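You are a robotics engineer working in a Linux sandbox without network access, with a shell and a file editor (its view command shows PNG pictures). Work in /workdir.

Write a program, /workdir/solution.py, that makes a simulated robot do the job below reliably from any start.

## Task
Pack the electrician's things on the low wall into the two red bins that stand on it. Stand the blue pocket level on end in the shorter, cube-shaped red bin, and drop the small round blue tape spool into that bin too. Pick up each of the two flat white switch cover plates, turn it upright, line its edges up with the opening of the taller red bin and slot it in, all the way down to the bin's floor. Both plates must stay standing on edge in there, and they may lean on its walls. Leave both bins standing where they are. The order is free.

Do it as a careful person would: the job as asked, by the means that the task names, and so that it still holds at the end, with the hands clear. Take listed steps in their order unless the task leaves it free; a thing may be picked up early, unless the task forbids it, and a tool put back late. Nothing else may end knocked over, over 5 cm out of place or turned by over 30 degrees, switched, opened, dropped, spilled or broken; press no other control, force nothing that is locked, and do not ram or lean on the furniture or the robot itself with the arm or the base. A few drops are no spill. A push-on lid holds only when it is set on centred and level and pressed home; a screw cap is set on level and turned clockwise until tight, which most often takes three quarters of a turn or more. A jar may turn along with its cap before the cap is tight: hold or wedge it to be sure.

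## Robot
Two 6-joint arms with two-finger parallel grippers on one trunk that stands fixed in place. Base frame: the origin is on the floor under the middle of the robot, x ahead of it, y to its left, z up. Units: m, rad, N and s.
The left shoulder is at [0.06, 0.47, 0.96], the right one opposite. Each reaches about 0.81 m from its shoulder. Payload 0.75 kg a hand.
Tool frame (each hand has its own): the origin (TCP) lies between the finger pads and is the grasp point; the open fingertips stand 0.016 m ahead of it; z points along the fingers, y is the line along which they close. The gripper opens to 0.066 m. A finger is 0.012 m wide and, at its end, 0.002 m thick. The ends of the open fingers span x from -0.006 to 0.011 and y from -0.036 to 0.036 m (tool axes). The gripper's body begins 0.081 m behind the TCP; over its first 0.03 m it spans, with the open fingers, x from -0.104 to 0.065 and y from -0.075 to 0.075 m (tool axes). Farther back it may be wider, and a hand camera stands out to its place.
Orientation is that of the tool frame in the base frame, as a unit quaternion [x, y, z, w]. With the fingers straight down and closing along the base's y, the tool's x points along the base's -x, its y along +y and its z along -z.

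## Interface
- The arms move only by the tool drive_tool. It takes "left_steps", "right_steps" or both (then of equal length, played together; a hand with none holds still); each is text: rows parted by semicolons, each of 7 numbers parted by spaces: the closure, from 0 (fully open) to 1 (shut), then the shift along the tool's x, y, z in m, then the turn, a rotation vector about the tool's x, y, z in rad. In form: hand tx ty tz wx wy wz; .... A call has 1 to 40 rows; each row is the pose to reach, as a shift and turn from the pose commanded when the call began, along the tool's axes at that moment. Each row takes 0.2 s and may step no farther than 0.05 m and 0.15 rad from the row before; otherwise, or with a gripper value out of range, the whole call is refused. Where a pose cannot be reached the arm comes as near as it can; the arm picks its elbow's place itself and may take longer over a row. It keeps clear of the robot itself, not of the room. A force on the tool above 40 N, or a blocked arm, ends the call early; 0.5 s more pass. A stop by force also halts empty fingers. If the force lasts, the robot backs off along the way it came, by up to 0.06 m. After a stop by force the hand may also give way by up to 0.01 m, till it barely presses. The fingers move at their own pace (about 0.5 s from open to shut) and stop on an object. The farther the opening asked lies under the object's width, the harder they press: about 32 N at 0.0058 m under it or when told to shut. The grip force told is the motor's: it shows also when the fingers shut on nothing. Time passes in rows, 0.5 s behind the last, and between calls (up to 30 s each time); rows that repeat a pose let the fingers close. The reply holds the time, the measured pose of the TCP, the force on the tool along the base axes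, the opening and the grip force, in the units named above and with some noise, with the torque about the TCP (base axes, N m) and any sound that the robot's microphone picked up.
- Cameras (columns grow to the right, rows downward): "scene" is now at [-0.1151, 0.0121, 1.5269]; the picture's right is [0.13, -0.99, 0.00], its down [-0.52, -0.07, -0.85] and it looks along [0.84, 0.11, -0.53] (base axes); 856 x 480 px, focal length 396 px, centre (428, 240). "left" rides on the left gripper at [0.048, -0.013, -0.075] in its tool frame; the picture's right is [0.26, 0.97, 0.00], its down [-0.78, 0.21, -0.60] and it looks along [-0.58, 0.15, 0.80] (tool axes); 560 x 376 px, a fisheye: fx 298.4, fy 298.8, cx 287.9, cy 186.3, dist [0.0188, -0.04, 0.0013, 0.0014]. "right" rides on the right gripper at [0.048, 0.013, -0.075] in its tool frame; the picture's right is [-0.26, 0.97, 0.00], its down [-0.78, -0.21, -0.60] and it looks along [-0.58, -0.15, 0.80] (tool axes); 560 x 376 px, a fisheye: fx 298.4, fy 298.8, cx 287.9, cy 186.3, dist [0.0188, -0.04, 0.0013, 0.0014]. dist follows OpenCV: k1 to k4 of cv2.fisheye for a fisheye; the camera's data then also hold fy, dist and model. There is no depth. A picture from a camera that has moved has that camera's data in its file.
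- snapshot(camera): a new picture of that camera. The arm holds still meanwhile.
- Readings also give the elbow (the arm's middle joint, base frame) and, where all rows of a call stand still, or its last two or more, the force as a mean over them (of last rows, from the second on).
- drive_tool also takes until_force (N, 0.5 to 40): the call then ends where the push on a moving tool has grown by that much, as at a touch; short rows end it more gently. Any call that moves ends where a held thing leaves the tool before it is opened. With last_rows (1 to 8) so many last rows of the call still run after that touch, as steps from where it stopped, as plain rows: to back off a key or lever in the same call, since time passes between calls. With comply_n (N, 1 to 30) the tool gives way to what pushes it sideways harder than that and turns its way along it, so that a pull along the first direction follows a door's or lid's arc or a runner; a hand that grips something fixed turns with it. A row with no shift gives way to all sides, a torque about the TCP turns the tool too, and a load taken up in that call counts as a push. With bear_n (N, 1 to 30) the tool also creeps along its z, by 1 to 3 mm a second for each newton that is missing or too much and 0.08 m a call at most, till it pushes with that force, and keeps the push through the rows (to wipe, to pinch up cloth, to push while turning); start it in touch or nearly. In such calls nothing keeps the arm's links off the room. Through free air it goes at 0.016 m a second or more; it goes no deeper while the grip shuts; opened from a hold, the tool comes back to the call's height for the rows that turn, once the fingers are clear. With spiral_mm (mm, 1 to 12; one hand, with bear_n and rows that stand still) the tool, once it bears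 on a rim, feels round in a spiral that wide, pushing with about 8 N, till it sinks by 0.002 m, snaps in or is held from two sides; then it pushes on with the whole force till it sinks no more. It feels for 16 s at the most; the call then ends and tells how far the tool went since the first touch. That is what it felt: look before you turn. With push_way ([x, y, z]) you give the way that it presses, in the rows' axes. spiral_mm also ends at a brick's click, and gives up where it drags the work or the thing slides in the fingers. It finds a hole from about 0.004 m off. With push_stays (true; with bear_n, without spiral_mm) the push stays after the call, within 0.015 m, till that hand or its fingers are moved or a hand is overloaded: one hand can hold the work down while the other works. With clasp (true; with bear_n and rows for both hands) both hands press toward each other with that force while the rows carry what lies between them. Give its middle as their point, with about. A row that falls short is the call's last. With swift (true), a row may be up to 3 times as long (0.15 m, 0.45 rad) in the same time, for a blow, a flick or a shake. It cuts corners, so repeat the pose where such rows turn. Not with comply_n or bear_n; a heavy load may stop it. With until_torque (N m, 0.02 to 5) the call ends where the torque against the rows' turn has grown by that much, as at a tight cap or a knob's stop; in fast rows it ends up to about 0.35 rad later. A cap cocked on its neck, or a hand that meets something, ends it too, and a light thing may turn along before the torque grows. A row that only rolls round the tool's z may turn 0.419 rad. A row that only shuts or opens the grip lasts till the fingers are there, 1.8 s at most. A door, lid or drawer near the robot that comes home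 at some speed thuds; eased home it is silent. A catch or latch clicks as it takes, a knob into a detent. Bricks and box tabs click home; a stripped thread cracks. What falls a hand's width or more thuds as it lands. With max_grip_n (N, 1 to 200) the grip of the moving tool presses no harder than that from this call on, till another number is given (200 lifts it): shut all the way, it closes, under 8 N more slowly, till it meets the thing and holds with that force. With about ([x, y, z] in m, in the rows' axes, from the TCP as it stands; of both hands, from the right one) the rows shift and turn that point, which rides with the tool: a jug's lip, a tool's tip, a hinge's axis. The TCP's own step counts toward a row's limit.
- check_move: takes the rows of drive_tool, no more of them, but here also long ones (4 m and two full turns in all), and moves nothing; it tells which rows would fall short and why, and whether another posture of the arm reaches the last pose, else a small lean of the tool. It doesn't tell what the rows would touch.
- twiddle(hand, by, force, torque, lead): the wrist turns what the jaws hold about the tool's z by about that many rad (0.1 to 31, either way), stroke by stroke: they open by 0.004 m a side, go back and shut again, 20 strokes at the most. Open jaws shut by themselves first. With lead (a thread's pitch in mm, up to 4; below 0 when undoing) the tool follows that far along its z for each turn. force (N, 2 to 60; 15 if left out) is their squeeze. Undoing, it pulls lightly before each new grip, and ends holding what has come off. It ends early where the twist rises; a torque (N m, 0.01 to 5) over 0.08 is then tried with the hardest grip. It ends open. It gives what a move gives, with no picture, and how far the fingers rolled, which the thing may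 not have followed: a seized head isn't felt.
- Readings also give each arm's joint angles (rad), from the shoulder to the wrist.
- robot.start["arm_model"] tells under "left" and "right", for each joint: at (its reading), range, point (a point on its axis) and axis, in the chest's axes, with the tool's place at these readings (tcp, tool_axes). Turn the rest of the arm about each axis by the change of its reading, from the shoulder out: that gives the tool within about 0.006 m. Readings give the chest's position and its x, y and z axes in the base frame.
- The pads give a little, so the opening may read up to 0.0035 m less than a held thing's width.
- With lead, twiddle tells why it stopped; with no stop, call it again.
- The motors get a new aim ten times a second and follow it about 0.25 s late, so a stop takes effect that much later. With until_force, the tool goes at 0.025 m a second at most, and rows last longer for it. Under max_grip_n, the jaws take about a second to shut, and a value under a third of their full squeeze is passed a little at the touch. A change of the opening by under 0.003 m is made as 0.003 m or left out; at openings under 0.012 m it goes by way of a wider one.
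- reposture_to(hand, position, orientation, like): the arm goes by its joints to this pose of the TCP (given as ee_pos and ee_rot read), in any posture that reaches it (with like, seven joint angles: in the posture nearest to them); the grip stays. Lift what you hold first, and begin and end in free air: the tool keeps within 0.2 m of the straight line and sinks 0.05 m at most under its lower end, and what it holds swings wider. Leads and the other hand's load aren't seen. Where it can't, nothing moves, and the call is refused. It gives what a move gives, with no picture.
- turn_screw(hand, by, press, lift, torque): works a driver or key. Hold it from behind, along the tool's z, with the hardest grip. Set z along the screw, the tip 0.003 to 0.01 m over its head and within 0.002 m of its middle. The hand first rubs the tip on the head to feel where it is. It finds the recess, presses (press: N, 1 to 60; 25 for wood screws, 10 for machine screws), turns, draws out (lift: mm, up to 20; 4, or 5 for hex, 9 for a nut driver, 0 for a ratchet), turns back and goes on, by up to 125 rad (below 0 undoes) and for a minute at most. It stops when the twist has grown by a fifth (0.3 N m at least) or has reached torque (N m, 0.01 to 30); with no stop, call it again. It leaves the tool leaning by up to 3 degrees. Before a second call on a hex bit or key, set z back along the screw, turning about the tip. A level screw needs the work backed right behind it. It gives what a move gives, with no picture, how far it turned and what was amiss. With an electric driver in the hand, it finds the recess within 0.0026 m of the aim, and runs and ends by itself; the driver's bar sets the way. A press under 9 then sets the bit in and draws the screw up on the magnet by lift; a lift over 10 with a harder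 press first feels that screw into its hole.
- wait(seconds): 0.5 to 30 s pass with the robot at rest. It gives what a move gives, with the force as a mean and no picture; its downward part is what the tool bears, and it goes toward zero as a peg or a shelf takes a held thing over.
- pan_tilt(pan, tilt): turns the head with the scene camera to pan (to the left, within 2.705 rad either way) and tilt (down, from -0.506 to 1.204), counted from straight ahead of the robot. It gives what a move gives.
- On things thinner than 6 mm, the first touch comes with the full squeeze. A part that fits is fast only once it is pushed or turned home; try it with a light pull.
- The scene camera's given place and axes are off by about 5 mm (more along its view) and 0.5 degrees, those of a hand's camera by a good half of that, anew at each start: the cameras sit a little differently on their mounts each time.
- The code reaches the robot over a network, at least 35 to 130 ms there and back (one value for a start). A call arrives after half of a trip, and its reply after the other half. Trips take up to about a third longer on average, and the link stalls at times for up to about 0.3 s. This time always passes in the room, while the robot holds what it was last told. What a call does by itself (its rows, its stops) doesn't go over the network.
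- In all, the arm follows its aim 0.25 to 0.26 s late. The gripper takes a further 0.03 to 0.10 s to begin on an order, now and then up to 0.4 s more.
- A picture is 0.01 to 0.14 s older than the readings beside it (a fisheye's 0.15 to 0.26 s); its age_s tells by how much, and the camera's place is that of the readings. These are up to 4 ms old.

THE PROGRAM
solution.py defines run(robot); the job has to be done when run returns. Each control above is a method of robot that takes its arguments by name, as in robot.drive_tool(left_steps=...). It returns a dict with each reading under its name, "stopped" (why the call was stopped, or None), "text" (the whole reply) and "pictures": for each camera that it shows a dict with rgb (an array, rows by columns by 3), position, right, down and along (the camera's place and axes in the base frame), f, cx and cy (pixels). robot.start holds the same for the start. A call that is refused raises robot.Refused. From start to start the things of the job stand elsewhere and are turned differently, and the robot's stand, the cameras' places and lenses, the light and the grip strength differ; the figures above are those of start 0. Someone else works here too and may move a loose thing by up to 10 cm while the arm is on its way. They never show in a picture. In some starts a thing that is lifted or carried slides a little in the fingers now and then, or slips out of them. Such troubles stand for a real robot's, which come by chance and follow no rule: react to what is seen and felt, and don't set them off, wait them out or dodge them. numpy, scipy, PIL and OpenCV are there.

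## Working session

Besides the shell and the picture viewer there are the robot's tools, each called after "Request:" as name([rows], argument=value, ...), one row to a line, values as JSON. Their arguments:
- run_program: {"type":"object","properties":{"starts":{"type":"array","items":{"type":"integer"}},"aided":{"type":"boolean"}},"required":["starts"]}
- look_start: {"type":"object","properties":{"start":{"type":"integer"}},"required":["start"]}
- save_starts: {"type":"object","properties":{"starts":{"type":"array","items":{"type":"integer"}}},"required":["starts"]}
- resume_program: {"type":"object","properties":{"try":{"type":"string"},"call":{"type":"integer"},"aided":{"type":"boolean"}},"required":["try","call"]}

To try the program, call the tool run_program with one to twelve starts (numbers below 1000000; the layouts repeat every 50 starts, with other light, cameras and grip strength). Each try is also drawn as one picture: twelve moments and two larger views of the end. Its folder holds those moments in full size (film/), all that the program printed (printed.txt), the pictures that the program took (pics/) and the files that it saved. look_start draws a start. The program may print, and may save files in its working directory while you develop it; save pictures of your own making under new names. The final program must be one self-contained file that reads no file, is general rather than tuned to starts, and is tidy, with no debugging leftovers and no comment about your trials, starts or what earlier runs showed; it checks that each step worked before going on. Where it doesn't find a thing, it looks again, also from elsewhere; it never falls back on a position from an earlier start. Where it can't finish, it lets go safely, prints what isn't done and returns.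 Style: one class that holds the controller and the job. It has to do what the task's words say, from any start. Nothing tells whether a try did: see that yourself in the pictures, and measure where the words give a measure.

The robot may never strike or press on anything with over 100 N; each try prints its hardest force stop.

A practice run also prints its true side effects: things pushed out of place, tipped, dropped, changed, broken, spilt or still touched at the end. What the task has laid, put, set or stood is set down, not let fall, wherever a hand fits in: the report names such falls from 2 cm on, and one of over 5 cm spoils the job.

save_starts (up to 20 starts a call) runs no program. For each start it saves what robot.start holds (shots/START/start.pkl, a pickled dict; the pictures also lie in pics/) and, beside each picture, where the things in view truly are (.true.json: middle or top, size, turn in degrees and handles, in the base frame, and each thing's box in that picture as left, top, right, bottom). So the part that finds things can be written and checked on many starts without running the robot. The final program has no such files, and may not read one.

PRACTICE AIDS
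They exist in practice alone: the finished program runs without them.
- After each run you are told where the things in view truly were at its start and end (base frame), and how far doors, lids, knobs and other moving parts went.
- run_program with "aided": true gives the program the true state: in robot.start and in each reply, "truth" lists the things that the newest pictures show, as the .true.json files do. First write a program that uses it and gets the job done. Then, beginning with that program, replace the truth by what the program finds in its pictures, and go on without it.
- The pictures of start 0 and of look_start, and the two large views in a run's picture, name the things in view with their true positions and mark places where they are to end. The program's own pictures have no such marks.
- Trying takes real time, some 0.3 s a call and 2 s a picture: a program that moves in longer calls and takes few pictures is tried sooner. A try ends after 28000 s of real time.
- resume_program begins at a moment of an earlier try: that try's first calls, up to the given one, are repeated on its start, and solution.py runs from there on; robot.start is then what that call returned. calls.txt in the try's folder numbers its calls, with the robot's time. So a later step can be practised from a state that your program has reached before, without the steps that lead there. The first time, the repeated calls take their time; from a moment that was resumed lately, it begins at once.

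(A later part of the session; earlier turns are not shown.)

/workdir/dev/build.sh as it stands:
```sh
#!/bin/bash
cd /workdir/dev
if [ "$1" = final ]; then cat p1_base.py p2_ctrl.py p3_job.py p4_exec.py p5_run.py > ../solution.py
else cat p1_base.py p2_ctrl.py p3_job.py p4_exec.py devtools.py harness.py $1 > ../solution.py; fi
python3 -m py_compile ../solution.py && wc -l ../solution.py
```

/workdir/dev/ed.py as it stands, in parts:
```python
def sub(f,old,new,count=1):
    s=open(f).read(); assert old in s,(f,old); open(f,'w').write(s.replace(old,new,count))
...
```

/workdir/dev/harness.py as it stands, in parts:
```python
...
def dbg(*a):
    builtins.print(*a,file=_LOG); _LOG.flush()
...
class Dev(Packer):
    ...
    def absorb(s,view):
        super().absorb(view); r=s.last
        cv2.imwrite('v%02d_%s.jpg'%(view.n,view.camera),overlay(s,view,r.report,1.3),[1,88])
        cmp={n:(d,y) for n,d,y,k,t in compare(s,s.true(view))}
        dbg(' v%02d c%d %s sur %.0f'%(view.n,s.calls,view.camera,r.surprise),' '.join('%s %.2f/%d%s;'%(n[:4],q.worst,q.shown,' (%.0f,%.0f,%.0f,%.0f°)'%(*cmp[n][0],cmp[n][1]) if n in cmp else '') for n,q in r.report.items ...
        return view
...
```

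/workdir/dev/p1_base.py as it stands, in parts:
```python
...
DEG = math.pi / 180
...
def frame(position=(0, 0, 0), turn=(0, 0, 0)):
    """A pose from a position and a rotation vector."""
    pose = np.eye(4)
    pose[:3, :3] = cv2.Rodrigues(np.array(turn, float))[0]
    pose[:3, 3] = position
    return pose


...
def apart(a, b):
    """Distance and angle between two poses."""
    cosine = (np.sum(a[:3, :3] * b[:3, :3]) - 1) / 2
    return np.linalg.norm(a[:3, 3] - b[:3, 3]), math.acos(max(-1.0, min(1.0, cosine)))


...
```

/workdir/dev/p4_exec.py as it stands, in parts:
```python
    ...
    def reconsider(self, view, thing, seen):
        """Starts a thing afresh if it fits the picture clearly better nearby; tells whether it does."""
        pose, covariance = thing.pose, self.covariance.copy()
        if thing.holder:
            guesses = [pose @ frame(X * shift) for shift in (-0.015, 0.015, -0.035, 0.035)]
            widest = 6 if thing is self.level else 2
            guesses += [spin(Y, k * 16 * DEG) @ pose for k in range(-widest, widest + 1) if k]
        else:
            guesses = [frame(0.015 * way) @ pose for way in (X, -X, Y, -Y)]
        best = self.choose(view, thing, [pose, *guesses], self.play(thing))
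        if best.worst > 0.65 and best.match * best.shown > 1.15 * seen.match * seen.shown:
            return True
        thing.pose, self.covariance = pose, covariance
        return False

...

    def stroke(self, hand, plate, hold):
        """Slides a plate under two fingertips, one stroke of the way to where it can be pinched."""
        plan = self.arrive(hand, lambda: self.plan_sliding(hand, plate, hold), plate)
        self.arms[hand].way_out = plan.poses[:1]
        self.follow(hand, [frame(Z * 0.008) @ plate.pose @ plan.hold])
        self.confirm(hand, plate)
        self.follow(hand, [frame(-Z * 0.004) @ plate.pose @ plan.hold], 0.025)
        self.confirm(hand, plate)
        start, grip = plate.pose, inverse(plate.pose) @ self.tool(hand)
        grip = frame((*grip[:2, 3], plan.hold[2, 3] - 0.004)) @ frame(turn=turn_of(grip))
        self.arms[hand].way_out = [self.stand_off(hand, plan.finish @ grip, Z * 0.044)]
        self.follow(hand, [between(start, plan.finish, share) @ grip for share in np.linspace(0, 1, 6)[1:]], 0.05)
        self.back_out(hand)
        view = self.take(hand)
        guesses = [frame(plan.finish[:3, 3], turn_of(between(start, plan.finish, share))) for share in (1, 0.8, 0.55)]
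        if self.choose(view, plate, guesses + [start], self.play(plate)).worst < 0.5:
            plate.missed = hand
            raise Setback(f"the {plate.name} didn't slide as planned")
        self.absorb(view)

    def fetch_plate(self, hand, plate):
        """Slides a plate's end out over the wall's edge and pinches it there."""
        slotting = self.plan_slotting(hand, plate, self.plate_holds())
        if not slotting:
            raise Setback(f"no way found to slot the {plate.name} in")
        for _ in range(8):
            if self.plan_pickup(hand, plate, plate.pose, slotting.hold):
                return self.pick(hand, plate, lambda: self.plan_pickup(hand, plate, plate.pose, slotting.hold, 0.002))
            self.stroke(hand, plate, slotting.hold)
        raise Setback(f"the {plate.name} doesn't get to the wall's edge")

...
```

```bash
cd /workdir/dev; cat ed.py; cat t54.py; cat sum.sh; cat off.py; cat harness.py; cat x4.py
```

```text
def sub(f,old,new,count=1):
    s=open(f).read(); assert old in s,(f,old); open(f,'w').write(s.replace(old,new,count))
def cut(f,a,b,new):
    s=open(f).read(); i=s.index(a); j=s.index(b,i) if b else len(s); open(f,'w').write(s[:i]+new+s[j:])
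exec(open('off.py').read())
L=load(sys.argv[1]); name=sys.argv[2]; last=None
for r in L['views']:
    if r['n']<int(sys.argv[3]) or r['n']>int(sys.argv[4]): continue
    p=r['things'][name][0]
    if last is None or apart(p,last)[0]>.003 or apart(p,last)[1]>.04:
        P,v=at(L,r['n']); last=p
        s=P.plan_slotting('right',P.things[name],P.plate_holds()); d=P.plan_sliding('right',P.things[name],s.hold)
        print(r['n'],(p[:2,3]*1e3).round(),round(heading_of(p[:3,0])/DEG),'hold',round(heading_of(s.hold[:3,2])/DEG),d and ((d.finish[:2,3]*1e3).round(),round(heading_of(d.finish[:3,0])/DEG),d.gap,round(math.degrees(math.acos(-d.hold[2,2]*.99999)))))
#!/bin/bash
# slotting outcomes of runs
for d in "$@"; do echo "== $(basename $d)"; grep -E "TRUTH.*switch|SLOTTED|Setback|SHOWN|DISTRUST|RECONS|STOP|REFUSED|Trace|Error" $d/debug.txt | sed "s/'switch c', //g; s/('tall par'/(bin/; s/  */ /g" | uniq | head -${N:-14} | cut -c1-${W:-150}; done
import pickle,sys,json,copy
exec(open('/workdir/dev/p1_base.py').read()+open('/workdir/dev/p2_ctrl.py').read()+open('/workdir/dev/p3_job.py').read()+open('/workdir/dev/p4_exec.py').read()+open('/workdir/dev/devtools.py').read())
np.set_printoptions(precision=2,suppress=True,linewidth=200)
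class Fake:
    Refused=Exception
    def __init__(s,st): s.start=st
def load(run):
    import glob
    L=pickle.load(open(glob.glob(f'/workdir/runs/{run}'+('' if 'start' in run else '*')+'/log.pkl')[0],'rb'))
    for r in L['views']:
        r['view'].image=r['view'].image.astype(np.float32); r['view'].free=r['view'].free.astype(np.float32)
    return L
def restore(L,r):
    P=Packer(Fake(L['start'])); P.reading=r['reading']; P.state=r['state'].copy(); P.covariance=r['cov'].copy()
    for k,(p,h) in r['things'].items(): P.things[k].pose=p; P.things[k].holder=h
    return P
def truthlist(v): return v.truth if isinstance(v.truth,list) else (v.truth or {}).get('things',[])
def at(run,n):
    L=run if isinstance(run,dict) else load(run); r=[r for r in L['views'] if r['n']==n][0]; P=restore(L,r); v=r['view']; P.angles=v.joints
    for k,x in r.get('extra',{}).items(): P.things[k].packed=x['packed']; P.things[k].inside=x['inside']; P.things[k].stand=x['stand']
    for h in HANDS: P.arms[h].goal=v.joints[h]
    P.fence_off()
    return P,v

VERBOSE=False
import builtins
_LOG=open('debug.txt','w')
def dbg(*a):
    builtins.print(*a,file=_LOG); _LOG.flush()
def print(*a):
    dbg(*a); builtins.print(*a)
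class Dev(Packer):
    def __init__(s,robot):
        super().__init__(robot); s.log=[]; s.n=0; s.calls=0; s.truth=None; s.t0=time.time(); s.views=[]
    def order(s,control,**a):
        try: r=super().order(control,**a)
        except s.robot.Refused as e:
            s.calls+=1; dbg('   REFUSED',s.calls,control,str(e)[:200]); raise
        s.calls+=1
        if 'truth' in r and control=='snapshot': s.truth=r['truth']
        if control!='snapshot':
            s.log.append(dict(n=s.calls,control=control,args=a,reply={k:v for k,v in r.items() if k not in('pictures','truth')},
              goal={h:s.arms[h].goal.copy() for h in HANDS},ways={h:s.arms[h].ways.copy() for h in HANDS},trim={h:s.arms[h].trim.copy() for h in HANDS},held={h:bool(s.held(h)) for h in HANDS}))
            if r.get('stopped'): dbg('   STOP',s.calls,r['stopped'])
            if 'sound' in r.get('text','').lower() or 'thud' in r.get('text',''): dbg('   SOUND',s.calls,[l for l in r['text'].split('\n') if 'sound' in l.lower() or 'thud' in l])
        return r
    def take(s,camera):
        v=super().take(camera); s.n+=1; v.n=s.n; v.truth=s.truth
        s.views.append(dict(n=s.n,view=Record(**{**v.__dict__,'image':v.image.astype(np.float16),'free':v.free.astype(np.float16)}),state=s.state.copy(),cov=s.covariance.copy(),things={k:(None if t.pose is None else t.pose.copy(),t.holder) for k,t in s.things.items()},
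            extra={k:dict(packed=t.packed,inside=t.inside,stand=t.stand) for k,t in s.things.items()},reading={k:v for k,v in s.reading.items() if k not in('pictures','truth')}))
        return v
    def fit(s,view,only=None):
        r=super().fit(view,only); s.last=r; return r
    def absorb(s,view):
        super().absorb(view); r=s.last
        cv2.imwrite('v%02d_%s.jpg'%(view.n,view.camera),overlay(s,view,r.report,1.3),[1,88])
        cmp={n:(d,y) for n,d,y,k,t in compare(s,s.true(view))}
        dbg(' v%02d c%d %s sur %.0f'%(view.n,s.calls,view.camera,r.surprise),' '.join('%s %.2f/%d%s;'%(n[:4],q.worst,q.shown,' (%.0f,%.0f,%.0f,%.0f°)'%(*cmp[n][0],cmp[n][1]) if n in cmp else '') for n,q in r.report.items() if q.shown>3))
        return view
    def true(s,view):
        return view.truth if isinstance(view.truth,list) else (view.truth or {}).get('things',[]) if view.truth else []
    def peer(s,h,vessel):
        r=super().peer(h,vessel)
        tr=[k for k in s.true(r.view) if 'centre' in k and k['name'] in TRUE_NAME.values() and np.linalg.norm(k['centre'][:2]-vessel.pose[:2,3])<.06]
        dbg('   TRUTH v%d'%r.view.n,[(k['name'][:8],tuple(float(x) for x in np.round(k['centre'],3)),k.get('yaw')) for k in tr])
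        s.inside=r
        return r
    def find_slotted(s,inside,plate):
        super().find_slotted(inside,plate); T=plate.inside
        tr=[carried(inverse(s.tall.pose),np.array(k['centre'])-np.array(b['centre'])+s.tall.pose[:3,3]) for k in s.true(inside.view) if 'plate' in k['name'] and k['centre'][2]>.9 for b in s.true(inside.view) if b['name']=='tall parts bin' and 'centre' in b]
        dbg('   SLOTTED',plate.name,'planned',np.round(np.array(plate.stand)*[1/DEG,1e3]),'est',np.round(T[:3,3]*1e3),'lean %.0f'%(slant_of(T)/DEG),'true',*[np.round(t*1e3) for t in tr])
    def choose(s,v,t,poses,spread):
        r=super().choose(v,t,poses,spread)
        if t.holder and len(poses)>20: dbg('   SHOWN v%d %.2f/%.2f/%d'%(v.n,r.match,r.worst,r.shown))
        if t.packed: dbg('   LEVEL of %d match %.2f worst %.2f shown %d lean %.0f'%(len(poses),r.match,r.worst,r.shown,math.acos(min(1,abs(r.pose[2,0])))/DEG))
        return r
    def pack_spool(s):
        s.inside=None
        try: super().pack_spool()
        finally:
            if s.inside: dbg('   SPOOL blue %.3f'%np.mean(s.inside.free&(tinge("blue",cv2.blur(s.inside.rgb,(3,3)))>0)))
    def follow(s,h,poses,speed=.08):
        super().follow(h,poses,speed)
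        if VERBOSE: s.err(h,'c%d'%s.calls)
    def reconsider(s,v,t,m):
        p=t.pose; r=super().reconsider(v,t,m)
        dbg('   RECONSIDER v%d'%v.n,t.name,'%.2f/%.2f/%d'%(m.match,m.worst,m.shown),r,'moved %.0f mm %.0f°'%(apart(p,t.pose)[0]*1e3,apart(p,t.pose)[1]/DEG))
        return r
    def route(s,h,a,b):
        r=super().route(h,a,b)
        if s.held(h): dbg('   ROUTE',[tuple(int(x) for x in carried(s.tool_at(h,q),s.held(h).pose[:3,3])*1e3) for q in [a]+r])
        return r
    def distrust(s,h):
        dbg('   DISTRUST',h); super().distrust(h)
    def release(s,h,g):
        s.err(h,'release'); return super().release(h,g)
    def set_gap(s,h,g,**o):
        super().set_gap(h,g,**o); dbg('   c%d gap %.3f -> %.4f'%(s.calls,g,s.reading[h+'_finger_gap']))
    def arrive(s,h,mk,*th,**o):
        def m():
            t=time.time(); p=mk(); dbg('  PLAN',th[0].name,'%.1fs'%(time.time()-t),p and ('cl %.4f'%p.clearance,np.round(p.q,2),getattr(p,'choice',''),'hold %.0f'%(heading_of(p.hold[:3,2])/DEG) if hasattr(p,'stand') else '')); return p
        return super().arrive(h,m,*th,**o)
    def err(s,h,tag=''):
        a=s.tool(h); b=s.tool_at(h,s.arms[h].goal)
        dbg('   %s %s at %s err %s %.1f° F %s gap %.4f'%(tag,h,np.round(a[:3,3],4),np.round((a-b)[:3,3]*1e3,1),apart(a,b)[1]/DEG,s.reading[h+'_contact_force'],s.reading[h+'_finger_gap']))
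    def dump(s):
        pickle.dump(dict(log=s.log,views=s.views,start={k:v for k,v in s.robot.start.items() if k not in('pictures','truth')}),open('log.pkl','wb'))
        print('calls',s.calls,'pictures',s.n,'real %.0f s'%(time.time()-s.t0),'sim',s.reading['time_s'])
        dbg('offsets',np.round(s.state[18:30]/DEG,1))

def run(robot):
    P=Dev(robot)
    try: experiment(P)
    except Exception: print(traceback.format_exc())
    P.dump()
def experiment(P): P.work()
```

```bash
cd /workdir/dev; grep -n "stroke\|Setback\|plan_sliding" ../runs/033_start27/debug.txt | head -60
```

```text
12:Setback: the left arm was stopped: stopped in row 6 (left hand): the held thing left the tool; the commanded pose is now the measured one
100:Setback: the second plate doesn't get to the wall's edge
115:Setback: the second plate has turned in the fingers
```

```bash
cd /workdir/dev; sed -n 50,135p ../runs/033_start27/debug.txt | cut -c1-220
```

```text
   release left at [0.5575 0.5131 0.977 ] err [ 0.2 -0.5  1.1] 0.1° F [27.3, 2.6, 5.1] gap 0.0405
   c123 gap 0.060 -> 0.0594
   c127 gap 0.066 -> 0.0656
 v29 c130 left sur 2 wall 0.99/36; cube 0.81/118 (4,7,0,1°); leve 0.53/89 (5,10,-1,18°);
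   TRUTH v29 [('pocket l', (0.581, 0.536, 0.961), -125.0), ('thread t', (0.547, 0.498, 0.882), -72.0), ('parts bi', (0.558, 0.512, 0.919), -95.0)]
   LEVEL of 1 match 0.57 worst 0.62 shown 86 lean 4
   SPOOL blue 0.111
   c132 gap 0.066 -> 0.0660
 v30 c136 right sur 5 wall 0.99/41; tall 0.78/94 (6,7,0,0°); firs 0.95/75 (4,4,-0,-0°); seco 0.93/115 (4,6,-0,0°);
 v31 c139 right sur 2 tall 0.95/70 (4,6,0,0°); firs 0.96/72 (4,3,-0,-0°); seco 0.96/127 (4,6,-0,0°);
  PLAN second plate 1.2s ('cl 0.0094', array([ 0.46,  0.77,  0.79, -0.  ,  1.58,  0.46]), '', '')
 v32 c142 right sur 16 tall 0.91/8 (4,5,0,0°); firs 0.73/85 (4,3,-0,-0°); seco 0.93/115 (4,6,-0,-0°);
 v33 c145 right sur 3 firs 0.85/73 (3,2,-0,-0°); seco 0.90/116 (4,6,-0,-0°);
 v34 c148 right sur 2 firs 0.92/61 (4,2,-0,-0°); seco 0.81/114 (4,6,-0,-0°);
 v35 c152 right sur 4 wall 0.95/22; firs 0.84/100 (4,2,-0,0°); seco 0.91/124 (4,5,-0,-1°);
  PLAN second plate 0.5s ('cl 0.0104', array([0.47, 0.75, 0.85, 0.02, 1.49, 0.23]), '', '')
 v36 c155 right sur 1 tall 0.92/5 (4,5,0,0°); firs 0.87/109 (4,2,-0,0°); seco 0.94/112 (4,5,-0,-1°);
 v37 c158 right sur 4 firs 0.90/74 (3,1,-0,0°); seco 0.81/115 (3,5,-0,-1°);
 v38 c161 right sur 1 firs 0.95/61 (3,1,-0,0°); seco 0.74/115 (3,5,-0,-0°);
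 v39 c165 right sur 3 firs 0.94/66 (3,1,-0,0°); seco 0.91/123 (3,3,-0,0°);
  PLAN second plate 0.6s ('cl 0.0094', array([0.49, 0.77, 0.8 , 0.01, 1.5 , 0.14]), '', '')
 v40 c168 right sur 3 firs 0.87/103 (3,1,-0,0°); seco 0.89/110 (2,4,-0,0°);
 v41 c171 right sur 5 firs 0.89/80 (2,1,-0,0°); seco 0.84/116 (2,4,-0,0°);
 v42 c174 right sur 2 firs 0.95/71 (2,0,-0,0°); seco 0.81/113 (2,4,-0,0°);
 v43 c178 right sur 3 firs 0.91/64 (2,1,-0,0°); seco 0.93/122 (2,3,-0,0°);
  PLAN second plate 0.3s ('cl 0.0104', array([0.49, 0.78, 0.78, 0.01, 1.51, 0.07]), '', '')
 v44 c181 right sur 1 firs 0.90/92 (2,1,-0,0°); seco 0.92/116 (2,4,-0,0°);
 v45 c184 right sur 3 firs 0.90/81 (2,0,-0,0°); seco 0.89/116 (1,4,-0,0°);
 v46 c187 right sur 3 firs 0.93/76 (2,-0,-0,0°); seco 0.85/114 (1,4,-0,0°);
 v47 c191 right sur 9 wall 0.95/8; tall 0.94/37 (4,3,0,0°); firs 0.89/48 (2,0,-0,-0°); seco 0.95/120 (3,3,-0,-1°);
  PLAN second plate 0.3s ('cl 0.0094', array([ 0.51,  0.78,  0.78,  0.01,  1.51, -0.1 ]), '', '')
 v48 c194 right sur 2 firs 0.88/63 (2,0,-0,-0°); seco 0.96/114 (2,3,-0,-1°);
 v49 c197 right sur 3 firs 0.93/65 (2,-0,-0,-0°); seco 0.94/117 (2,3,-0,-1°);
 v50 c200 right sur 3 firs 0.87/64 (2,-1,-0,-0°); seco 0.88/113 (2,3,-0,-1°);
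 v51 c204 right sur 8 tall 0.90/56 (3,2,0,0°); firs 0.81/26 (2,0,-0,-0°); seco 0.98/121 (3,2,-0,0°);
  PLAN second plate 0.4s ('cl 0.0094', array([0.52, 0.74, 0.85, 0.01, 1.54, 2.59]), '', '')
 v52 c208 right sur 6 firs 0.64/14 (1,0,-0,-0°); seco 0.98/124 (3,2,-0,0°);
 v53 c211 right sur 3 firs 0.87/13 (1,0,-0,-0°); seco 0.97/116 (3,2,-0,0°);
 v54 c214 right sur 4 firs 0.89/14 (1,0,-0,-0°); seco 0.96/114 (2,2,-0,0°);
 v55 c218 right sur 1 firs 0.91/43 (1,0,-0,-0°); seco 0.96/128 (2,2,-0,-0°);
  PLAN second plate 1.1s ('cl 0.0094', array([0.53, 0.75, 0.83, 0.01, 1.54, 2.55]), '', '')
 v56 c221 right sur 0 firs 0.92/21 (1,0,-0,-0°); seco 0.99/124 (2,2,-0,-0°);
 v57 c224 right sur 1 firs 0.90/21 (1,0,-0,-0°); seco 0.98/116 (2,2,-0,-0°);
 v58 c227 right sur 3 firs 0.98/22 (1,0,-0,-0°); seco 0.97/114 (2,1,-0,-0°);
 v59 c231 right sur 1 firs 0.93/42 (1,0,-0,-0°); seco 0.98/127 (2,1,-0,-0°);
  PLAN second plate 0.3s ('cl 0.0099', array([0.53, 0.75, 0.84, 0.01, 1.54, 2.52]), '', '')
 v60 c234 right sur 0 firs 0.98/25 (1,0,-0,-0°); seco 0.99/126 (2,1,-0,-0°);
 v61 c237 right sur 1 firs 0.95/28 (1,0,-0,-0°); seco 0.98/117 (2,1,-0,-0°);
 v62 c240 right sur 2 firs 0.93/28 (1,0,-0,-0°); seco 0.96/114 (2,1,-0,-0°);
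 v63 c244 right sur 2 firs 0.93/63 (1,1,-0,-0°); seco 0.98/125 (2,1,-0,-1°);
Setback: the second plate doesn't get to the wall's edge
 v64 c251 scene sur 8 wall 0.99/40; tall 0.92/62; cube 0.79/45 (2,7,0,0°); leve 0.90/27 (7,10,-1,-16°); firs 0.96/37 (1,2,-0,-0°); seco 0.55/37 (2,3,-0,-1°);
  PLAN second plate 0.0s ('cl 0.0136', array([ 0.62,  0.45,  2.4 ,  0.02, -1.28,  1.56]), '', '')
   c252 gap 0.036 -> 0.0361
 v65 c258 right sur 12 wall 0.51/20; tall 0.95/48 (3,4,0,-0°);
 v66 c260 scene sur 1 wall 0.98/29; tall 0.92/62 (3,5,0,-0°); cube 0.79/45 (2,7,0,0°); leve 0.52/28 (3,10,-1,18°); firs 0.95/27 (1,2,-0,-0°); seco 0.72/25 (2,3,-0,-1°);
 v67 c263 scene sur 1 wall 0.95/30; tall 0.92/62 (4,5,0,-0°); cube 0.79/45 (2,7,0,0°); leve 0.55/28 (3,10,-1,18°); firs 0.73/37 (2,2,-0,-0°); seco 0.89/24 (2,4,-0,-1°);
 v68 c266 scene sur 0 wall 0.95/29; tall 0.92/62 (4,5,0,-1°); cube 0.79/45 (1,7,0,0°); leve 0.58/28 (3,10,-1,18°); firs 0.80/37 (2,2,-0,-0°); seco 0.99/17 (2,4,-0,-1°);
   c267 gap 0.000 -> 0.0044
 v69 c270 scene sur 1 wall 0.99/27; tall 0.93/62 (3,5,0,-1°); cube 0.79/45 (1,7,0,0°); leve 0.56/28 (4,10,-1,18°); firs 0.97/22 (2,2,-0,-0°); seco 0.96/20 (2,4,-1,-0°);
   ROUTE [(534, -184, 913), (543, -187, 929), (553, -199, 945), (562, -212, 961), (571, -212, 977)]
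 v70 c276 right sur 12 wall 0.80/5; tall 0.94/93 (3,5,0,-0°); seco 0.99/15 (3,3,0,-1°);
  PLAN tall bin 0.1s ('cl 0.0047', array([0.68, 0.34, 1.35, 0.98, 0.2 , 2.04]), (array([0.   , 0.003]), 0.011, 32), 'hold 45')
   ROUTE [(572, -215, 975), (568, -198, 1056), (564, -109, 1084), (560, -20, 1098), (556, -20, 1087)]
   RECONSIDER v71 second plate 0.00/0.00/15 False moved 0 mm 0°
Setback: the second plate has turned in the fingers
 v73 c289 scene sur 5 wall 0.99/38; tall 0.93/58 (3,5,0,-0°); cube 0.79/45 (1,6,0,-0°); leve 0.59/27 (4,10,-1,18°); firs 0.96/37 (1,2,-0,-0°); seco 0.16/19 (-0,3,8,-1°);
   ROUTE [(554, -24, 1106), (558, -71, 1125), (562, -118, 1114), (567, -165, 1078), (571, -212, 976)]
   ROUTE [(571, -212, 976), (571, -212, 979), (571, -212, 985), (571, -212, 996), (571, -212, 1012)]
   SHOWN v75 0.98/0.98/24
 v75 c301 scene sur 1 wall 0.99/43; tall 0.95/62 (3,5,0,-0°); cube 0.79/45 (1,6,0,-0°); leve 0.50/28 (2,10,-1,18°); firs 0.95/34 (1,2,-0,-0°); seco 0.98/24 (2,5,0,1°);
  PLAN tall bin 0.6s ('cl 0.0060', array([0.67, 0.53, 0.88, 0.39, 0.63, 2.62]), (array([0.07 , 0.003]), 0.006, 16), 'hold 49')
   ROUTE [(570, -211, 1000), (569, -161, 1068), (568, -111, 1090), (568, -61, 1099), (567, -11, 1085)]
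 v76 c307 right sur 1 cube 0.62/61 (1,6,0,-0°); leve 0.64/36 (2,10,-1,18°);
 v77 c309 scene sur 1 wall 0.99/36; tall 0.95/54 (3,5,0,-0°); cube 0.79/45 (1,6,0,-0°); leve 0.51/28 (2,10,-1,18°); firs 0.95/36 (1,3,-0,-0°); seco 0.97/25 (2,5,1,1°);
 v78 c313 right sur 1 cube 0.59/62 (1,7,0,-0°); leve 0.71/35 (2,10,-1,18°);
 v79 c317 right sur 7 tall 0.94/11 (2,4,0,-0°); cube 0.78/51 (1,7,0,0°);
   release right at [0.5853 0.0096 1.0067] err [-0.2  0.6  2.5] 0.5° F [4.4, 1.3, 5.7] gap 0.0042
   c320 gap 0.013 -> 0.0132
   c323 gap 0.066 -> 0.0660
 v80 c329 right sur 5 tall 0.95/142 (2,3,0,0°); cube 0.78/56 (1,7,0,-0°); leve 0.72/34 (2,10,-1,18°);
   TRUTH v80 [('switch c', (0.58, -0.001, 0.933), -34.0), ('tall par', (0.579, -0.007, 0.939), -128.0)]
   SLOTTED second plate planned [4. 3.] est [-0.  3. -6.] lean 0 true [ 5.  3. -6.]
  PLAN first plate 4.8s ('cl 0.0099', array([ 0.27,  0.61,  1.08, -0.  ,  1.44,  0.27]), '', '')
 v81 c333 right sur 2 firs 0.97/125 (1,2,-0,0°);
 v82 c336 right sur 1 firs 0.95/115 (1,2,-0,0°);
```

```bash
cd /workdir/dev; cat t20.py; cat vv.py
```

```text
exec(open('/workdir/dev/off.py').read())
np.set_printoptions(precision=3,suppress=True,linewidth=200)
L=load(sys.argv[1]); a,b=int(sys.argv[2]),int(sys.argv[3]); h=sys.argv[4] if len(sys.argv)>4 else 'right'
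for e in L['log']:
    if a<=e['n']<=b:
        r=e['reply']; R=Rotation.from_quat(r[h+'_ee_rot']).as_matrix()
        print(e['n'],e['control'],r['time_s'],np.array(r[h+'_ee_pos']),'z',R[:,2],'y',R[:,1],'F',r[h+'_contact_force'],'gap',r[h+'_finger_gap'],'q',np.delete(r[h+'_joint angles'],2),'goal',e['goal'][h],r.get('stopped'))
        if e['control']=='drive_tool': print('      ',str(e['args'])[:400])
exec(open('/workdir/dev/off.py').read())
import glob,os
def raw(run,n):
    F=[f for f in sorted(glob.glob(f'/workdir/runs/{run}/pics/*.png')) if not os.path.basename(f).startswith('000')]
    return cv2.imread(F[n-1])[...,::-1].astype(np.float32)
def rebalanced(L,run,n):
    """P,v with the present balance applied, gains carried over from earlier pictures of that camera"""
    g={}; cam=[r for r in L['views'] if r['n']==n][0]['view'].camera
    for r in [r for r in L['views'] if r['n']<=n and r['view'].camera==cam and r['things']['wall'][0] is not None][-6:]:
        P,v=at(L,r['n']); P.gains=g; v.image=raw(run,r['n']); P.balance(v,P.poses_in(v,P.state)[0])
    return P,v
if __name__=='__main__':
  ims=[]
  for a in sys.argv[1:]:
    run,ns=a.split(':'); L=load(run)
    for n in map(int,ns.split(',')):
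        P,v=rebalanced(L,run,n); r=P.fit(v)
        print(run,n,'sur %.0f'%r.surprise,' '.join('%s %.2f/%.2f/%d'%(k[:4],q.match,q.worst,q.shown) for k,q in r.report.items() if q.shown>3))
        ims.append(cv2.resize(overlay(P,v,r.report,1.3),(560,376)))
  while len(ims)%3: ims.append(ims[0]*0)
  cv2.imwrite('/tmp/a.png',np.vstack([np.hstack(ims[i:i+3]) for i in range(0,len(ims),3)]))
```

```bash
cd /workdir/dev; python3 t20.py 033_start27 153 178 | cut -c1-260 | grep -v "^      "; python3 vv.py 033_start27:37,38,39,41,42,43
```

```text
153 reposture_to 175.1 [ 0.557 -0.211  0.934] z [ 0.052  0.038 -0.998] y [-0.239  0.971  0.025] F [27.1, 15.2, 3.0] gap 0.066 q [0.476 0.747 0.843 0.012 1.489 0.236] goal [0.474 0.745 0.846 0.016 1.486 0.233] None
154 wait 176.1 [ 0.557 -0.211  0.934] z [ 0.054  0.041 -0.998] y [-0.237  0.971  0.027] F [27.0, 15.1, 3.1] gap 0.066 q [0.476 0.747 0.845 0.01  1.485 0.237] goal [0.474 0.745 0.846 0.016 1.486 0.233] None
156 drive_tool 177.9 [ 0.556 -0.212  0.904] z [-0.011  0.009 -1.   ] y [-0.234  0.972  0.011] F [-22.7, -10.6, -3.1] gap 0.066 q [0.475 0.829 0.794 0.012 1.527 0.237] goal [0.475 0.832 0.79  0.015 1.524 0.234] None
157 wait 179.0 [ 0.556 -0.212  0.904] z [-0.011  0.009 -1.   ] y [-0.234  0.972  0.011] F [-21.3, -10.0, -1.8] gap 0.066 q [0.475 0.829 0.794 0.012 1.527 0.237] goal [0.475 0.832 0.79  0.015 1.524 0.234] None
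159 drive_tool 180.8 [ 0.557 -0.212  0.893] z [-0.005  0.009 -1.   ] y [-0.234  0.972  0.01 ] F [16.3, 8.6, 13.6] gap 0.066 q [0.475 0.831 0.826 0.01  1.487 0.237] goal [0.476 0.833 0.829 0.014 1.485 0.234] None
160 wait 181.8 [ 0.557 -0.212  0.893] z [-0.005  0.009 -1.   ] y [-0.234  0.972  0.01 ] F [16.8, 8.1, 12.8] gap 0.066 q [0.475 0.829 0.826 0.01  1.487 0.237] goal [0.476 0.833 0.829 0.014 1.485 0.234] None
162 drive_tool 185.0 [ 0.547 -0.211  0.894] z [ 0.005  0.013 -1.   ] y [-0.732  0.682  0.005] F [13.5, 6.1, -2.0] gap 0.066 q [ 0.485  0.773  0.93   0.009  1.429 -0.337] goal [ 0.487  0.779  0.931  0.013  1.431 -0.33 ] None
163 drive_tool 186.7 [ 0.546 -0.211  0.934] z [-0.006  0.008 -1.   ] y [-0.732  0.682  0.01 ] F [-0.5, -2.0, -7.8] gap 0.066 q [ 0.485  0.763  0.815  0.01   1.564 -0.337] goal [ 0.487  0.765  0.809  0.013  1.567 -0.33 ] None
164 wait 187.8 [ 0.546 -0.211  0.935] z [-0.005  0.011 -1.   ] y [-0.732  0.682  0.011] F [0.9, -0.5, -6.9] gap 0.066 q [ 0.485  0.761  0.815  0.01   1.566 -0.337] goal [ 0.487  0.765  0.809  0.013  1.567 -0.33 ] None
166 reposture_to 189.8 [ 0.559 -0.204  0.935] z [ 0.056  0.04  -0.998] y [-0.338  0.941  0.019] F [-23.6, -12.1, -4.1] gap 0.066 q [0.485 0.773 0.794 0.01  1.508 0.14 ] goal [0.486 0.772 0.797 0.013 1.502 0.141] None
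167 wait 190.8 [ 0.56  -0.204  0.935] z [ 0.058  0.04  -0.998] y [-0.336  0.942  0.019] F [-22.3, -12.3, -4.0] gap 0.066 q [0.485 0.775 0.791 0.01  1.508 0.143] goal [0.486 0.772 0.797 0.013 1.502 0.141] None
169 drive_tool 192.6 [ 0.559 -0.204  0.903] z [-0.005  0.007 -1.   ] y [-0.331  0.944  0.009] F [-26.5, -13.2, -4.0] gap 0.066 q [0.485 0.857 0.744 0.01  1.543 0.145] goal [0.487 0.862 0.733 0.013 1.547 0.144] None
170 wait 193.6 [ 0.56  -0.204  0.903] z [-0.005  0.007 -1.   ] y [-0.331  0.944  0.009] F [-25.5, -12.5, -3.8] gap 0.066 q [0.485 0.859 0.737 0.01  1.546 0.145] goal [0.487 0.862 0.733 0.013 1.547 0.144] None
172 drive_tool 195.4 [ 0.56  -0.204  0.893] z [ 0.004  0.011 -1.   ] y [-0.333  0.943  0.009] F [20.5, 10.0, 15.2] gap 0.066 q [0.485 0.855 0.778 0.009 1.501 0.145] goal [0.488 0.862 0.774 0.011 1.507 0.144] None
173 wait 196.4 [ 0.56  -0.204  0.893] z [ 0.004  0.011 -1.   ] y [-0.333  0.943  0.009] F [18.4, 10.5, 14.0] gap 0.066 q [0.485 0.855 0.778 0.009 1.501 0.145] goal [0.488 0.862 0.774 0.011 1.507 0.144] None
175 drive_tool 199.6 [ 0.549 -0.204  0.894] z [ 0.011  0.015 -1.   ] y [-0.703  0.711  0.003] F [10.5, 5.1, -2.4] gap 0.066 q [ 0.494  0.789  0.899  0.009  1.436 -0.288] goal [ 0.496  0.798  0.895  0.013  1.441 -0.284] None
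176 drive_tool 201.4 [ 0.547 -0.204  0.937] z [-0.001  0.013 -1.   ] y [-0.704  0.71   0.01 ] F [-4.2, -2.2, -8.5] gap 0.066 q [ 0.494  0.785  0.763  0.012  1.588 -0.288] goal [ 0.496  0.789  0.766  0.013  1.579 -0.284] None
177 wait 202.4 [ 0.547 -0.204  0.937] z [ 0.001  0.013 -1.   ] y [-0.704  0.71   0.009] F [-2.0, -1.2, -6.4] gap 0.066 q [ 0.496  0.785  0.763  0.012  1.588 -0.288] goal [ 0.496  0.789  0.766  0.013  1.579 -0.284] None
033_start27 37 sur 6 firs 0.91/0.90/74 seco 0.90/0.81/115
033_start27 38 sur 1 firs 0.97/0.95/61 seco 0.88/0.73/115
033_start27 39 sur 9 firs 0.89/0.82/64 seco 0.14/0.03/129
033_start27 41 sur 7 firs 0.90/0.86/80 seco 0.94/0.86/116
033_start27 42 sur 2 firs 0.96/0.95/71 seco 0.92/0.81/113
033_start27 43 sur 8 firs 0.90/0.88/64 seco 0.26/0.08/127
```

View /tmp/a.png

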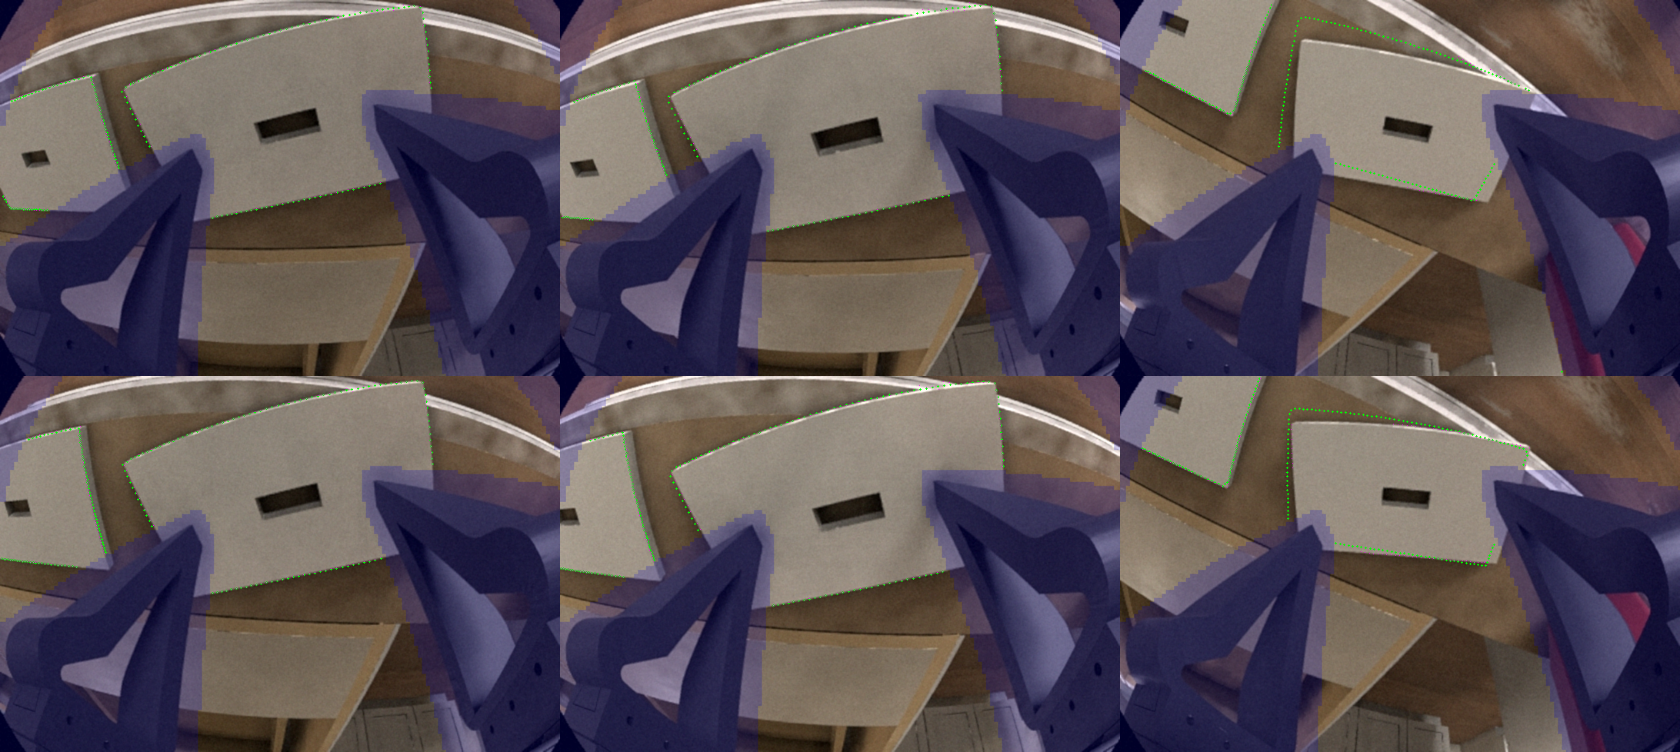

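```bash
cd /workdir/dev; cp p*.py bak/; python3 - <<'E'
from ed import *
sub('p4_exec.py','''        if best.worst > 0.65 and best.match * best.shown > 1.15 * seen.match * seen.shown:
            return True
''','''        better = best.match * best.shown > 1.15 * seen.match * seen.shown
        stayed = not thing.holder and apart(pose, best.pose)[0] < 0.008
        if best.worst > (0.65 if thing.holder else 0.55) and (better or stayed):
            return True
''')
sub('p4_exec.py','''        """Starts a thing afresh if it fits the picture clearly better nearby; tells whether it does."""''',
'''        """Starts a thing afresh if it fits the picture well nearby; tells whether it does."""''')
sub('p4_exec.py','''    def stroke(self, hand, plate, hold):
        """Slides a plate under two fingertips, one stroke of the way to where it can be pinched."""''',
'''    def stroke(self, hand, plate, hold, press):
        """Slides a plate under two fingertips, one stroke of the way to where it can be pinched.

        The fingertips aim lower than the plate's face by press. Gives the angle by which the plate fell short.
        """''')
sub('p4_exec.py','[frame(-Z * 0.004) @ plate.pose @ plan.hold], 0.025)','[frame(-Z * press) @ plate.pose @ plan.hold], 0.025)')
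sub('p4_exec.py','plan.hold[2, 3] - 0.004))','plan.hold[2, 3] - press))')
sub('p4_exec.py','plan.finish @ grip, Z * 0.044)]','plan.finish @ grip, Z * (0.04 + press))]')
sub('p4_exec.py','''for share in (1, 0.8, 0.55)]
''','''for share in (1, 0.8, 0.55, 0.3)]
''')
sub('p4_exec.py','''didn't slide as planned")
        self.absorb(view)
''','''didn't slide as planned")
        self.absorb(view)
        return apart(plate.pose, plan.finish)[1]
''')
sub('p4_exec.py','''        for _ in range(8):
            if self.plan_pickup''','''        press = 0.004
        for _ in range(10):
            if self.plan_pickup''')
sub('p4_exec.py','''            self.stroke(hand, plate, slotting.hold)
''','''            if self.stroke(hand, plate, slotting.hold, press) > 12 * DEG:
                press = min(0.01, press + 0.003)
''')
sub('harness.py','''    def distrust(s,h):''','''    def stroke(s,h,p,hold,press):
        a=p.pose; r=super().stroke(h,p,hold,press); dbg('   STROKE press %.0f turned %.0f short %.0f'%(press*1e3,apart(a,p.pose)[1]/DEG,r/DEG)); return r
    def distrust(s,h):''')
E
./build.sh x4.py
```

```text
2094 ../solution.py
```

Request:
run_program(starts=[27,123,124,70,129,165], aided=true)

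```text
start 27: the program ran to its end; ended at 386 s after 328 calls; force stops 0; side effects: none; picture: runs/034_start27/film.png
truly, at the start (base frame, m): pocket level middle [0.535, 0.306, 0.883], turned -83.0 degrees; thread tape spool middle [0.599, 0.137, 0.878], turned -150.0 degrees; switch cover plate middle [0.55, -0.23, 0.875], turned -90.0 degrees; switch cover plate middle [0.56, -0.347, 0.875], turned -90.0 degrees; bottle cap middle [0.575, -0.59, 1.162], turned -90.0 degrees; steel water bottle middle [0.575, -0.59, 0.997], turned -90.0 degrees; sealed wire nut pack middle [0.564, -0.476, 0.906], turned -100.0 degrees; tall parts bin middle [0.579, -0.007, 0.939], turned -128.0 degrees
truly, at the end (base frame, m): pocket level middle [0.584, 0.538, 0.961], turned 47.0 degrees; parts bin top [0.559, 0.513, 0.876], turned -95.0 degrees; thread tape spool middle [0.57, 0.501, 0.882], turned -69.0 degrees; switch cover plate middle [0.578, -0.006, 0.933], turned -39.0 degrees; switch cover plate middle [0.602, -0.017, 0.932], turned -35.0 degrees; bottle cap middle [0.575, -0.59, 1.162], turned -90.0 degrees; steel water bottle middle [0.575, -0.59, 0.997], turned -90.0 degrees; parts bin middle [0.559, 0.513, 0.919], turned -95.0 degrees; sealed wire nut pack middle [0.564, -0.476, 0.906], turned -100.0 degrees; shed door key middle [0.531, 0.719, 0.873], turned to -0.0 degrees (shut -22.0, open 22.0); key bunch middle [0.57, 0.657, 0.879], turned -90.0 degrees; brad box middle [0.575, -0.782, 0.939], turned -62.0 degrees; pin nail box middle [0.585, -0.7, 0.881], turned 10.0 degrees
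truly, parts that move: shed door key turns from -22 (shut) to 22 (open) degrees: -0 at the start, -0 to -0 on the way, -0 at the end; front door key turns from -22 (shut) to 22 (open) degrees: 0 at the start, 0 to 0 on the way, 0 at the end; side door key turns from -22 (shut) to 22 (open) degrees: 0 at the start, 0 to 0 on the way, 0 at the end
calls 328 pictures 75 real 377 s sim 386.1

start 123: the program ran to its end; ended at 363 s after 303 calls; force stops 0; side effects: none; picture: runs/034_start123/film.png
truly, at the start (base frame, m): pocket level middle [0.575, 0.262, 0.883], turned 106.0 degrees; thread tape spool middle [0.56, -0.038, 0.878], turned -164.0 degrees; switch cover plate middle [0.55, -0.33, 0.875], turned -90.0 degrees; switch cover plate middle [0.56, -0.447, 0.875], turned -90.0 degrees; tall parts bin middle [0.554, -0.196, 0.939], turned 78.0 degrees; shed door key middle [0.531, 0.619, 0.873], turned to -0.0 degrees (shut -22.0, open 22.0); side door key middle [0.57, 0.639, 0.873], turned to 0.0 degrees (shut -22.0, open 22.0); key bunch middle [0.57, 0.557, 0.879], turned -90.0 degrees
truly, at the end (base frame, m): pocket level middle [0.59, 0.398, 0.961], turned -49.0 degrees; parts bin top [0.57, 0.42, 0.876], turned -90.0 degrees; thread tape spool middle [0.555, 0.434, 0.882], turned -174.0 degrees; switch cover plate middle [0.551, -0.199, 0.933], turned -14.0 degrees; tall parts bin top [0.554, -0.198, 0.876], turned 77.0 degrees; switch cover plate middle [0.579, -0.203, 0.932], turned 165.0 degrees; bottle cap middle [0.575, -0.691, 1.162], turned -90.0 degrees; steel water bottle middle [0.575, -0.691, 0.997], turned -90.0 degrees; sealed wire nut pack middle [0.564, -0.576, 0.906], turned -101.0 degrees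; shed door key middle [0.531, 0.619, 0.873], turned to -0.0 degrees (shut -22.0, open 22.0); parts bin middle [0.57, 0.42, 0.919], turned -90.0 degrees; key bunch middle [0.57, 0.557, 0.879], turned -90.0 degrees; side door key middle [0.57, 0.639, 0.873], turned to 0.0 degrees (shut -22.0, open 22.0)
truly, parts that move: shed door key turns from -22 (shut) to 22 (open) degrees: -0 at the start, -0 to -0 on the way, -0 at the end; side door key turns from -22 (shut) to 22 (open) degrees: 0 at the start, 0 to 0 on the way, 0 at the end; front door key turns from -22 (shut) to 22 (open) degrees: 0 at the start, 0 to 0 on the way, 0 at the end
calls 303 pictures 69 real 352 s sim 362.8

start 124: the program ran to its end; ended at 367 s after 289 calls; force stops 0; side effects: none; picture: runs/034_start124/film.png
truly, at the start (base frame, m): pocket level middle [0.588, 0.228, 0.883], turned -96.0 degrees; thread tape spool middle [0.592, 0.05, 0.878], turned 126.0 degrees; switch cover plate middle [0.558, -0.317, 0.875], turned 157.0 degrees; switch cover plate middle [0.56, -0.447, 0.875], turned -90.0 degrees; tall parts bin middle [0.562, -0.181, 0.939], turned -149.0 degrees; parts bin middle [0.558, 0.415, 0.919], turned 0.0 degrees
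truly, at the end (base frame, m): pocket level middle [0.585, 0.394, 0.961], turned 135.0 degrees; parts bin top [0.559, 0.415, 0.876], turned 0.0 degrees; thread tape spool middle [0.55, 0.418, 0.882], turned 149.0 degrees; switch cover plate middle [0.564, -0.175, 0.933], turned -142.0 degrees; tall parts bin top [0.562, -0.181, 0.876], turned -149.0 degrees; switch cover plate middle [0.57, -0.19, 0.933], turned -50.0 degrees; bottle cap middle [0.575, -0.691, 1.162], turned -90.0 degrees; steel water bottle middle [0.575, -0.691, 0.997], turned -90.0 degrees; sealed wire nut pack middle [0.564, -0.576, 0.906], turned -100.0 degrees; shed door key middle [0.531, 0.619, 0.873], turned to -0.0 degrees (shut -22.0, open 22.0); parts bin middle [0.559, 0.415, 0.919], turned 0.0 degrees; key bunch middle [0.57, 0.557, 0.879], turned -90.0 degrees; side door key middle [0.57, 0.639, 0.873], turned to 0.0 degrees (shut -22.0, open 22.0)
truly, parts that move: shed door key turns from -22 (shut) to 22 (open) degrees: -0 at the start, -0 to -0 on the way, -0 at the end; side door key turns from -22 (shut) to 22 (open) degrees: 0 at the start, 0 to 0 on the way, 0 at the end; front door key turns from -22 (shut) to 22 (open) degrees: 0 at the start, 0 to 0 on the way, 0 at the end
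calls 289 pictures 62 real 346 s sim 366.8

start 70: the program ran to its end; ended at 439 s after 359 calls; force stops 0; side effects: none; picture: runs/034_start70/film.png
truly, at the start (base frame, m): pocket level middle [0.556, 0.284, 0.883], turned -93.0 degrees; thread tape spool middle [0.567, 0.056, 0.878], turned -144.0 degrees; switch cover plate middle [0.545, -0.298, 0.875], turned 90.0 degrees; switch cover plate middle [0.56, -0.447, 0.875], turned -90.0 degrees; bottle cap middle [0.575, -0.69, 1.162], turned -90.0 degrees; sealed wire nut pack middle [0.564, -0.576, 0.906], turned -100.0 degrees; steel water bottle middle [0.575, -0.69, 0.997], turned -90.0 degrees; shed door key middle [0.531, 0.619, 0.873], turned to -0.0 degrees (shut -22.0, open 22.0); side door key middle [0.57, 0.639, 0.873], turned to 0.0 degrees (shut -22.0, open 22.0); key bunch middle [0.57, 0.557, 0.879], turned -90.0 degrees
truly, at the end (base frame, m): pocket level middle [0.611, 0.417, 0.961], turned -34.0 degrees; parts bin top [0.584, 0.44, 0.876], turned -179.0 degrees; thread tape spool middle [0.571, 0.449, 0.882], turned -107.0 degrees; switch cover plate middle [0.566, -0.124, 0.93], turned 102.0 degrees; tall parts bin top [0.563, -0.103, 0.876], turned -78.0 degrees; switch cover plate middle [0.566, -0.113, 0.928], turned 102.0 degrees; bottle cap middle [0.575, -0.69, 1.162], turned -90.0 degrees; steel water bottle middle [0.575, -0.69, 0.997], turned -90.0 degrees; sealed wire nut pack middle [0.564, -0.576, 0.906], turned -100.0 degrees; shed door key middle [0.531, 0.619, 0.873], turned to -0.0 degrees (shut -22.0, open 22.0); key bunch middle [0.57, 0.557, 0.879], turned -90.0 degrees; parts bin middle [0.584, 0.44, 0.919], turned -179.0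 degrees; side door key middle [0.57, 0.639, 0.873], turned to 0.0 degrees (shut -22.0, open 22.0)
truly, parts that move: shed door key turns from -22 (shut) to 22 (open) degrees: -0 at the start, -0 to -0 on the way, -0 at the end; side door key turns from -22 (shut) to 22 (open) degrees: 0 at the start, 0 to 0 on the way, 0 at the end; front door key turns from -22 (shut) to 22 (open) degrees: 0 at the start, 0 to 0 on the way, 0 at the end
Setback: the second plate isn't where it was
calls 359 pictures 77 real 399 s sim 438.7

start 129: the program ran to its end; ended at 475 s after 395 calls; force stops 0; side effects: none; picture: runs/034_start129/film.png
truly, at the start (base frame, m): pocket level middle [0.568, 0.273, 0.883], turned -133.0 degrees; thread tape spool middle [0.581, 0.12, 0.878], turned -47.0 degrees; switch cover plate middle [0.55, -0.28, 0.875], turned -90.0 degrees; switch cover plate middle [0.56, -0.397, 0.875], turned -90.0 degrees; tall parts bin middle [0.564, -0.014, 0.939], turned 134.0 degrees
truly, at the end (base frame, m): pocket level middle [0.593, 0.52, 0.961], turned 41.0 degrees; parts bin top [0.566, 0.499, 0.876], turned 80.0 degrees; thread tape spool middle [0.552, 0.489, 0.882], turned 23.0 degrees; switch cover plate middle [0.567, -0.018, 0.933], turned 125.0 degrees; switch cover plate middle [0.582, -0.038, 0.933], turned 128.0 degrees; bottle cap middle [0.575, -0.64, 1.162], turned -90.0 degrees; steel water bottle middle [0.575, -0.64, 0.997], turned -90.0 degrees; parts bin middle [0.566, 0.499, 0.919], turned 80.0 degrees; sealed wire nut pack middle [0.564, -0.526, 0.906], turned -100.0 degrees; shed door key middle [0.531, 0.669, 0.873], turned to -0.0 degrees (shut -22.0, open 22.0); key bunch middle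 [0.57, 0.607, 0.879], turned -90.0 degrees; side door key middle [0.57, 0.689, 0.873], turned to 0.0 degrees (shut -22.0, open 22.0)
truly, parts that move: shed door key turns from -22 (shut) to 22 (open) degrees: -0 at the start, -0 to -0 on the way, -0 at the end; side door key turns from -22 (shut) to 22 (open) degrees: 0 at the start, 0 to 0 on the way, 0 at the end; front door key turns from -22 (shut) to 22 (open) degrees: 0 at the start, 0 to 0 on the way, 0 at the end
Setback: the spool has shifted
calls 395 pictures 90 real 458 s sim 475.4

start 165: the program ran to its end; ended at 344 s after 282 calls; force stops 0; side effects: none; picture: runs/034_start165/film.png
truly, at the start (base frame, m): pocket level middle [0.572, 0.197, 0.883], turned -88.0 degrees; thread tape spool middle [0.596, 0.027, 0.878], turned -145.0 degrees; switch cover plate middle [0.557, -0.323, 0.875], turned -2.0 degrees; switch cover plate middle [0.56, -0.447, 0.875], turned -90.0 degrees; tall parts bin middle [0.589, -0.13, 0.939], turned -90.0 degrees
truly, at the end (base frame, m): pocket level middle [0.606, 0.342, 0.961], turned 141.0 degrees; parts bin top [0.587, 0.366, 0.876], turned 2.0 degrees; thread tape spool middle [0.577, 0.378, 0.882], turned -144.0 degrees; switch cover plate middle [0.587, -0.129, 0.933], turned 100.0 degrees; tall parts bin top [0.589, -0.13, 0.876], turned -90.0 degrees; switch cover plate middle [0.596, -0.133, 0.933], turned 170.0 degrees; bottle cap middle [0.575, -0.69, 1.162], turned -90.0 degrees; steel water bottle middle [0.575, -0.69, 0.997], turned -90.0 degrees; shed door key middle [0.531, 0.619, 0.873], turned to -0.0 degrees (shut -22.0, open 22.0); sealed wire nut pack middle [0.564, -0.576, 0.906], turned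 -100.0 degrees; key bunch middle [0.57, 0.557, 0.879], turned -90.0 degrees; side door key middle [0.57, 0.639, 0.873], turned to 0.0 degrees (shut -22.0, open 22.0); parts bin middle [0.587, 0.366, 0.919], turned 2.0 degrees; front door key middle [0.609, 0.619, 0.873], turned to 0.0 degrees (shut -22.0, open 22.0)
truly, parts that move: shed door key turns from -22 (shut) to 22 (open) degrees: -0 at the start, -0 to -0 on the way, -0 at the end; side door key turns from -22 (shut) to 22 (open) degrees: 0 at the start, 0 to 0 on the way, 0 at the end; front door key turns from -22 (shut) to 22 (open) degrees: 0 at the start, 0 to 0 on the way, 0 at the end
calls 282 pictures 61 real 314 s sim 344.1
```

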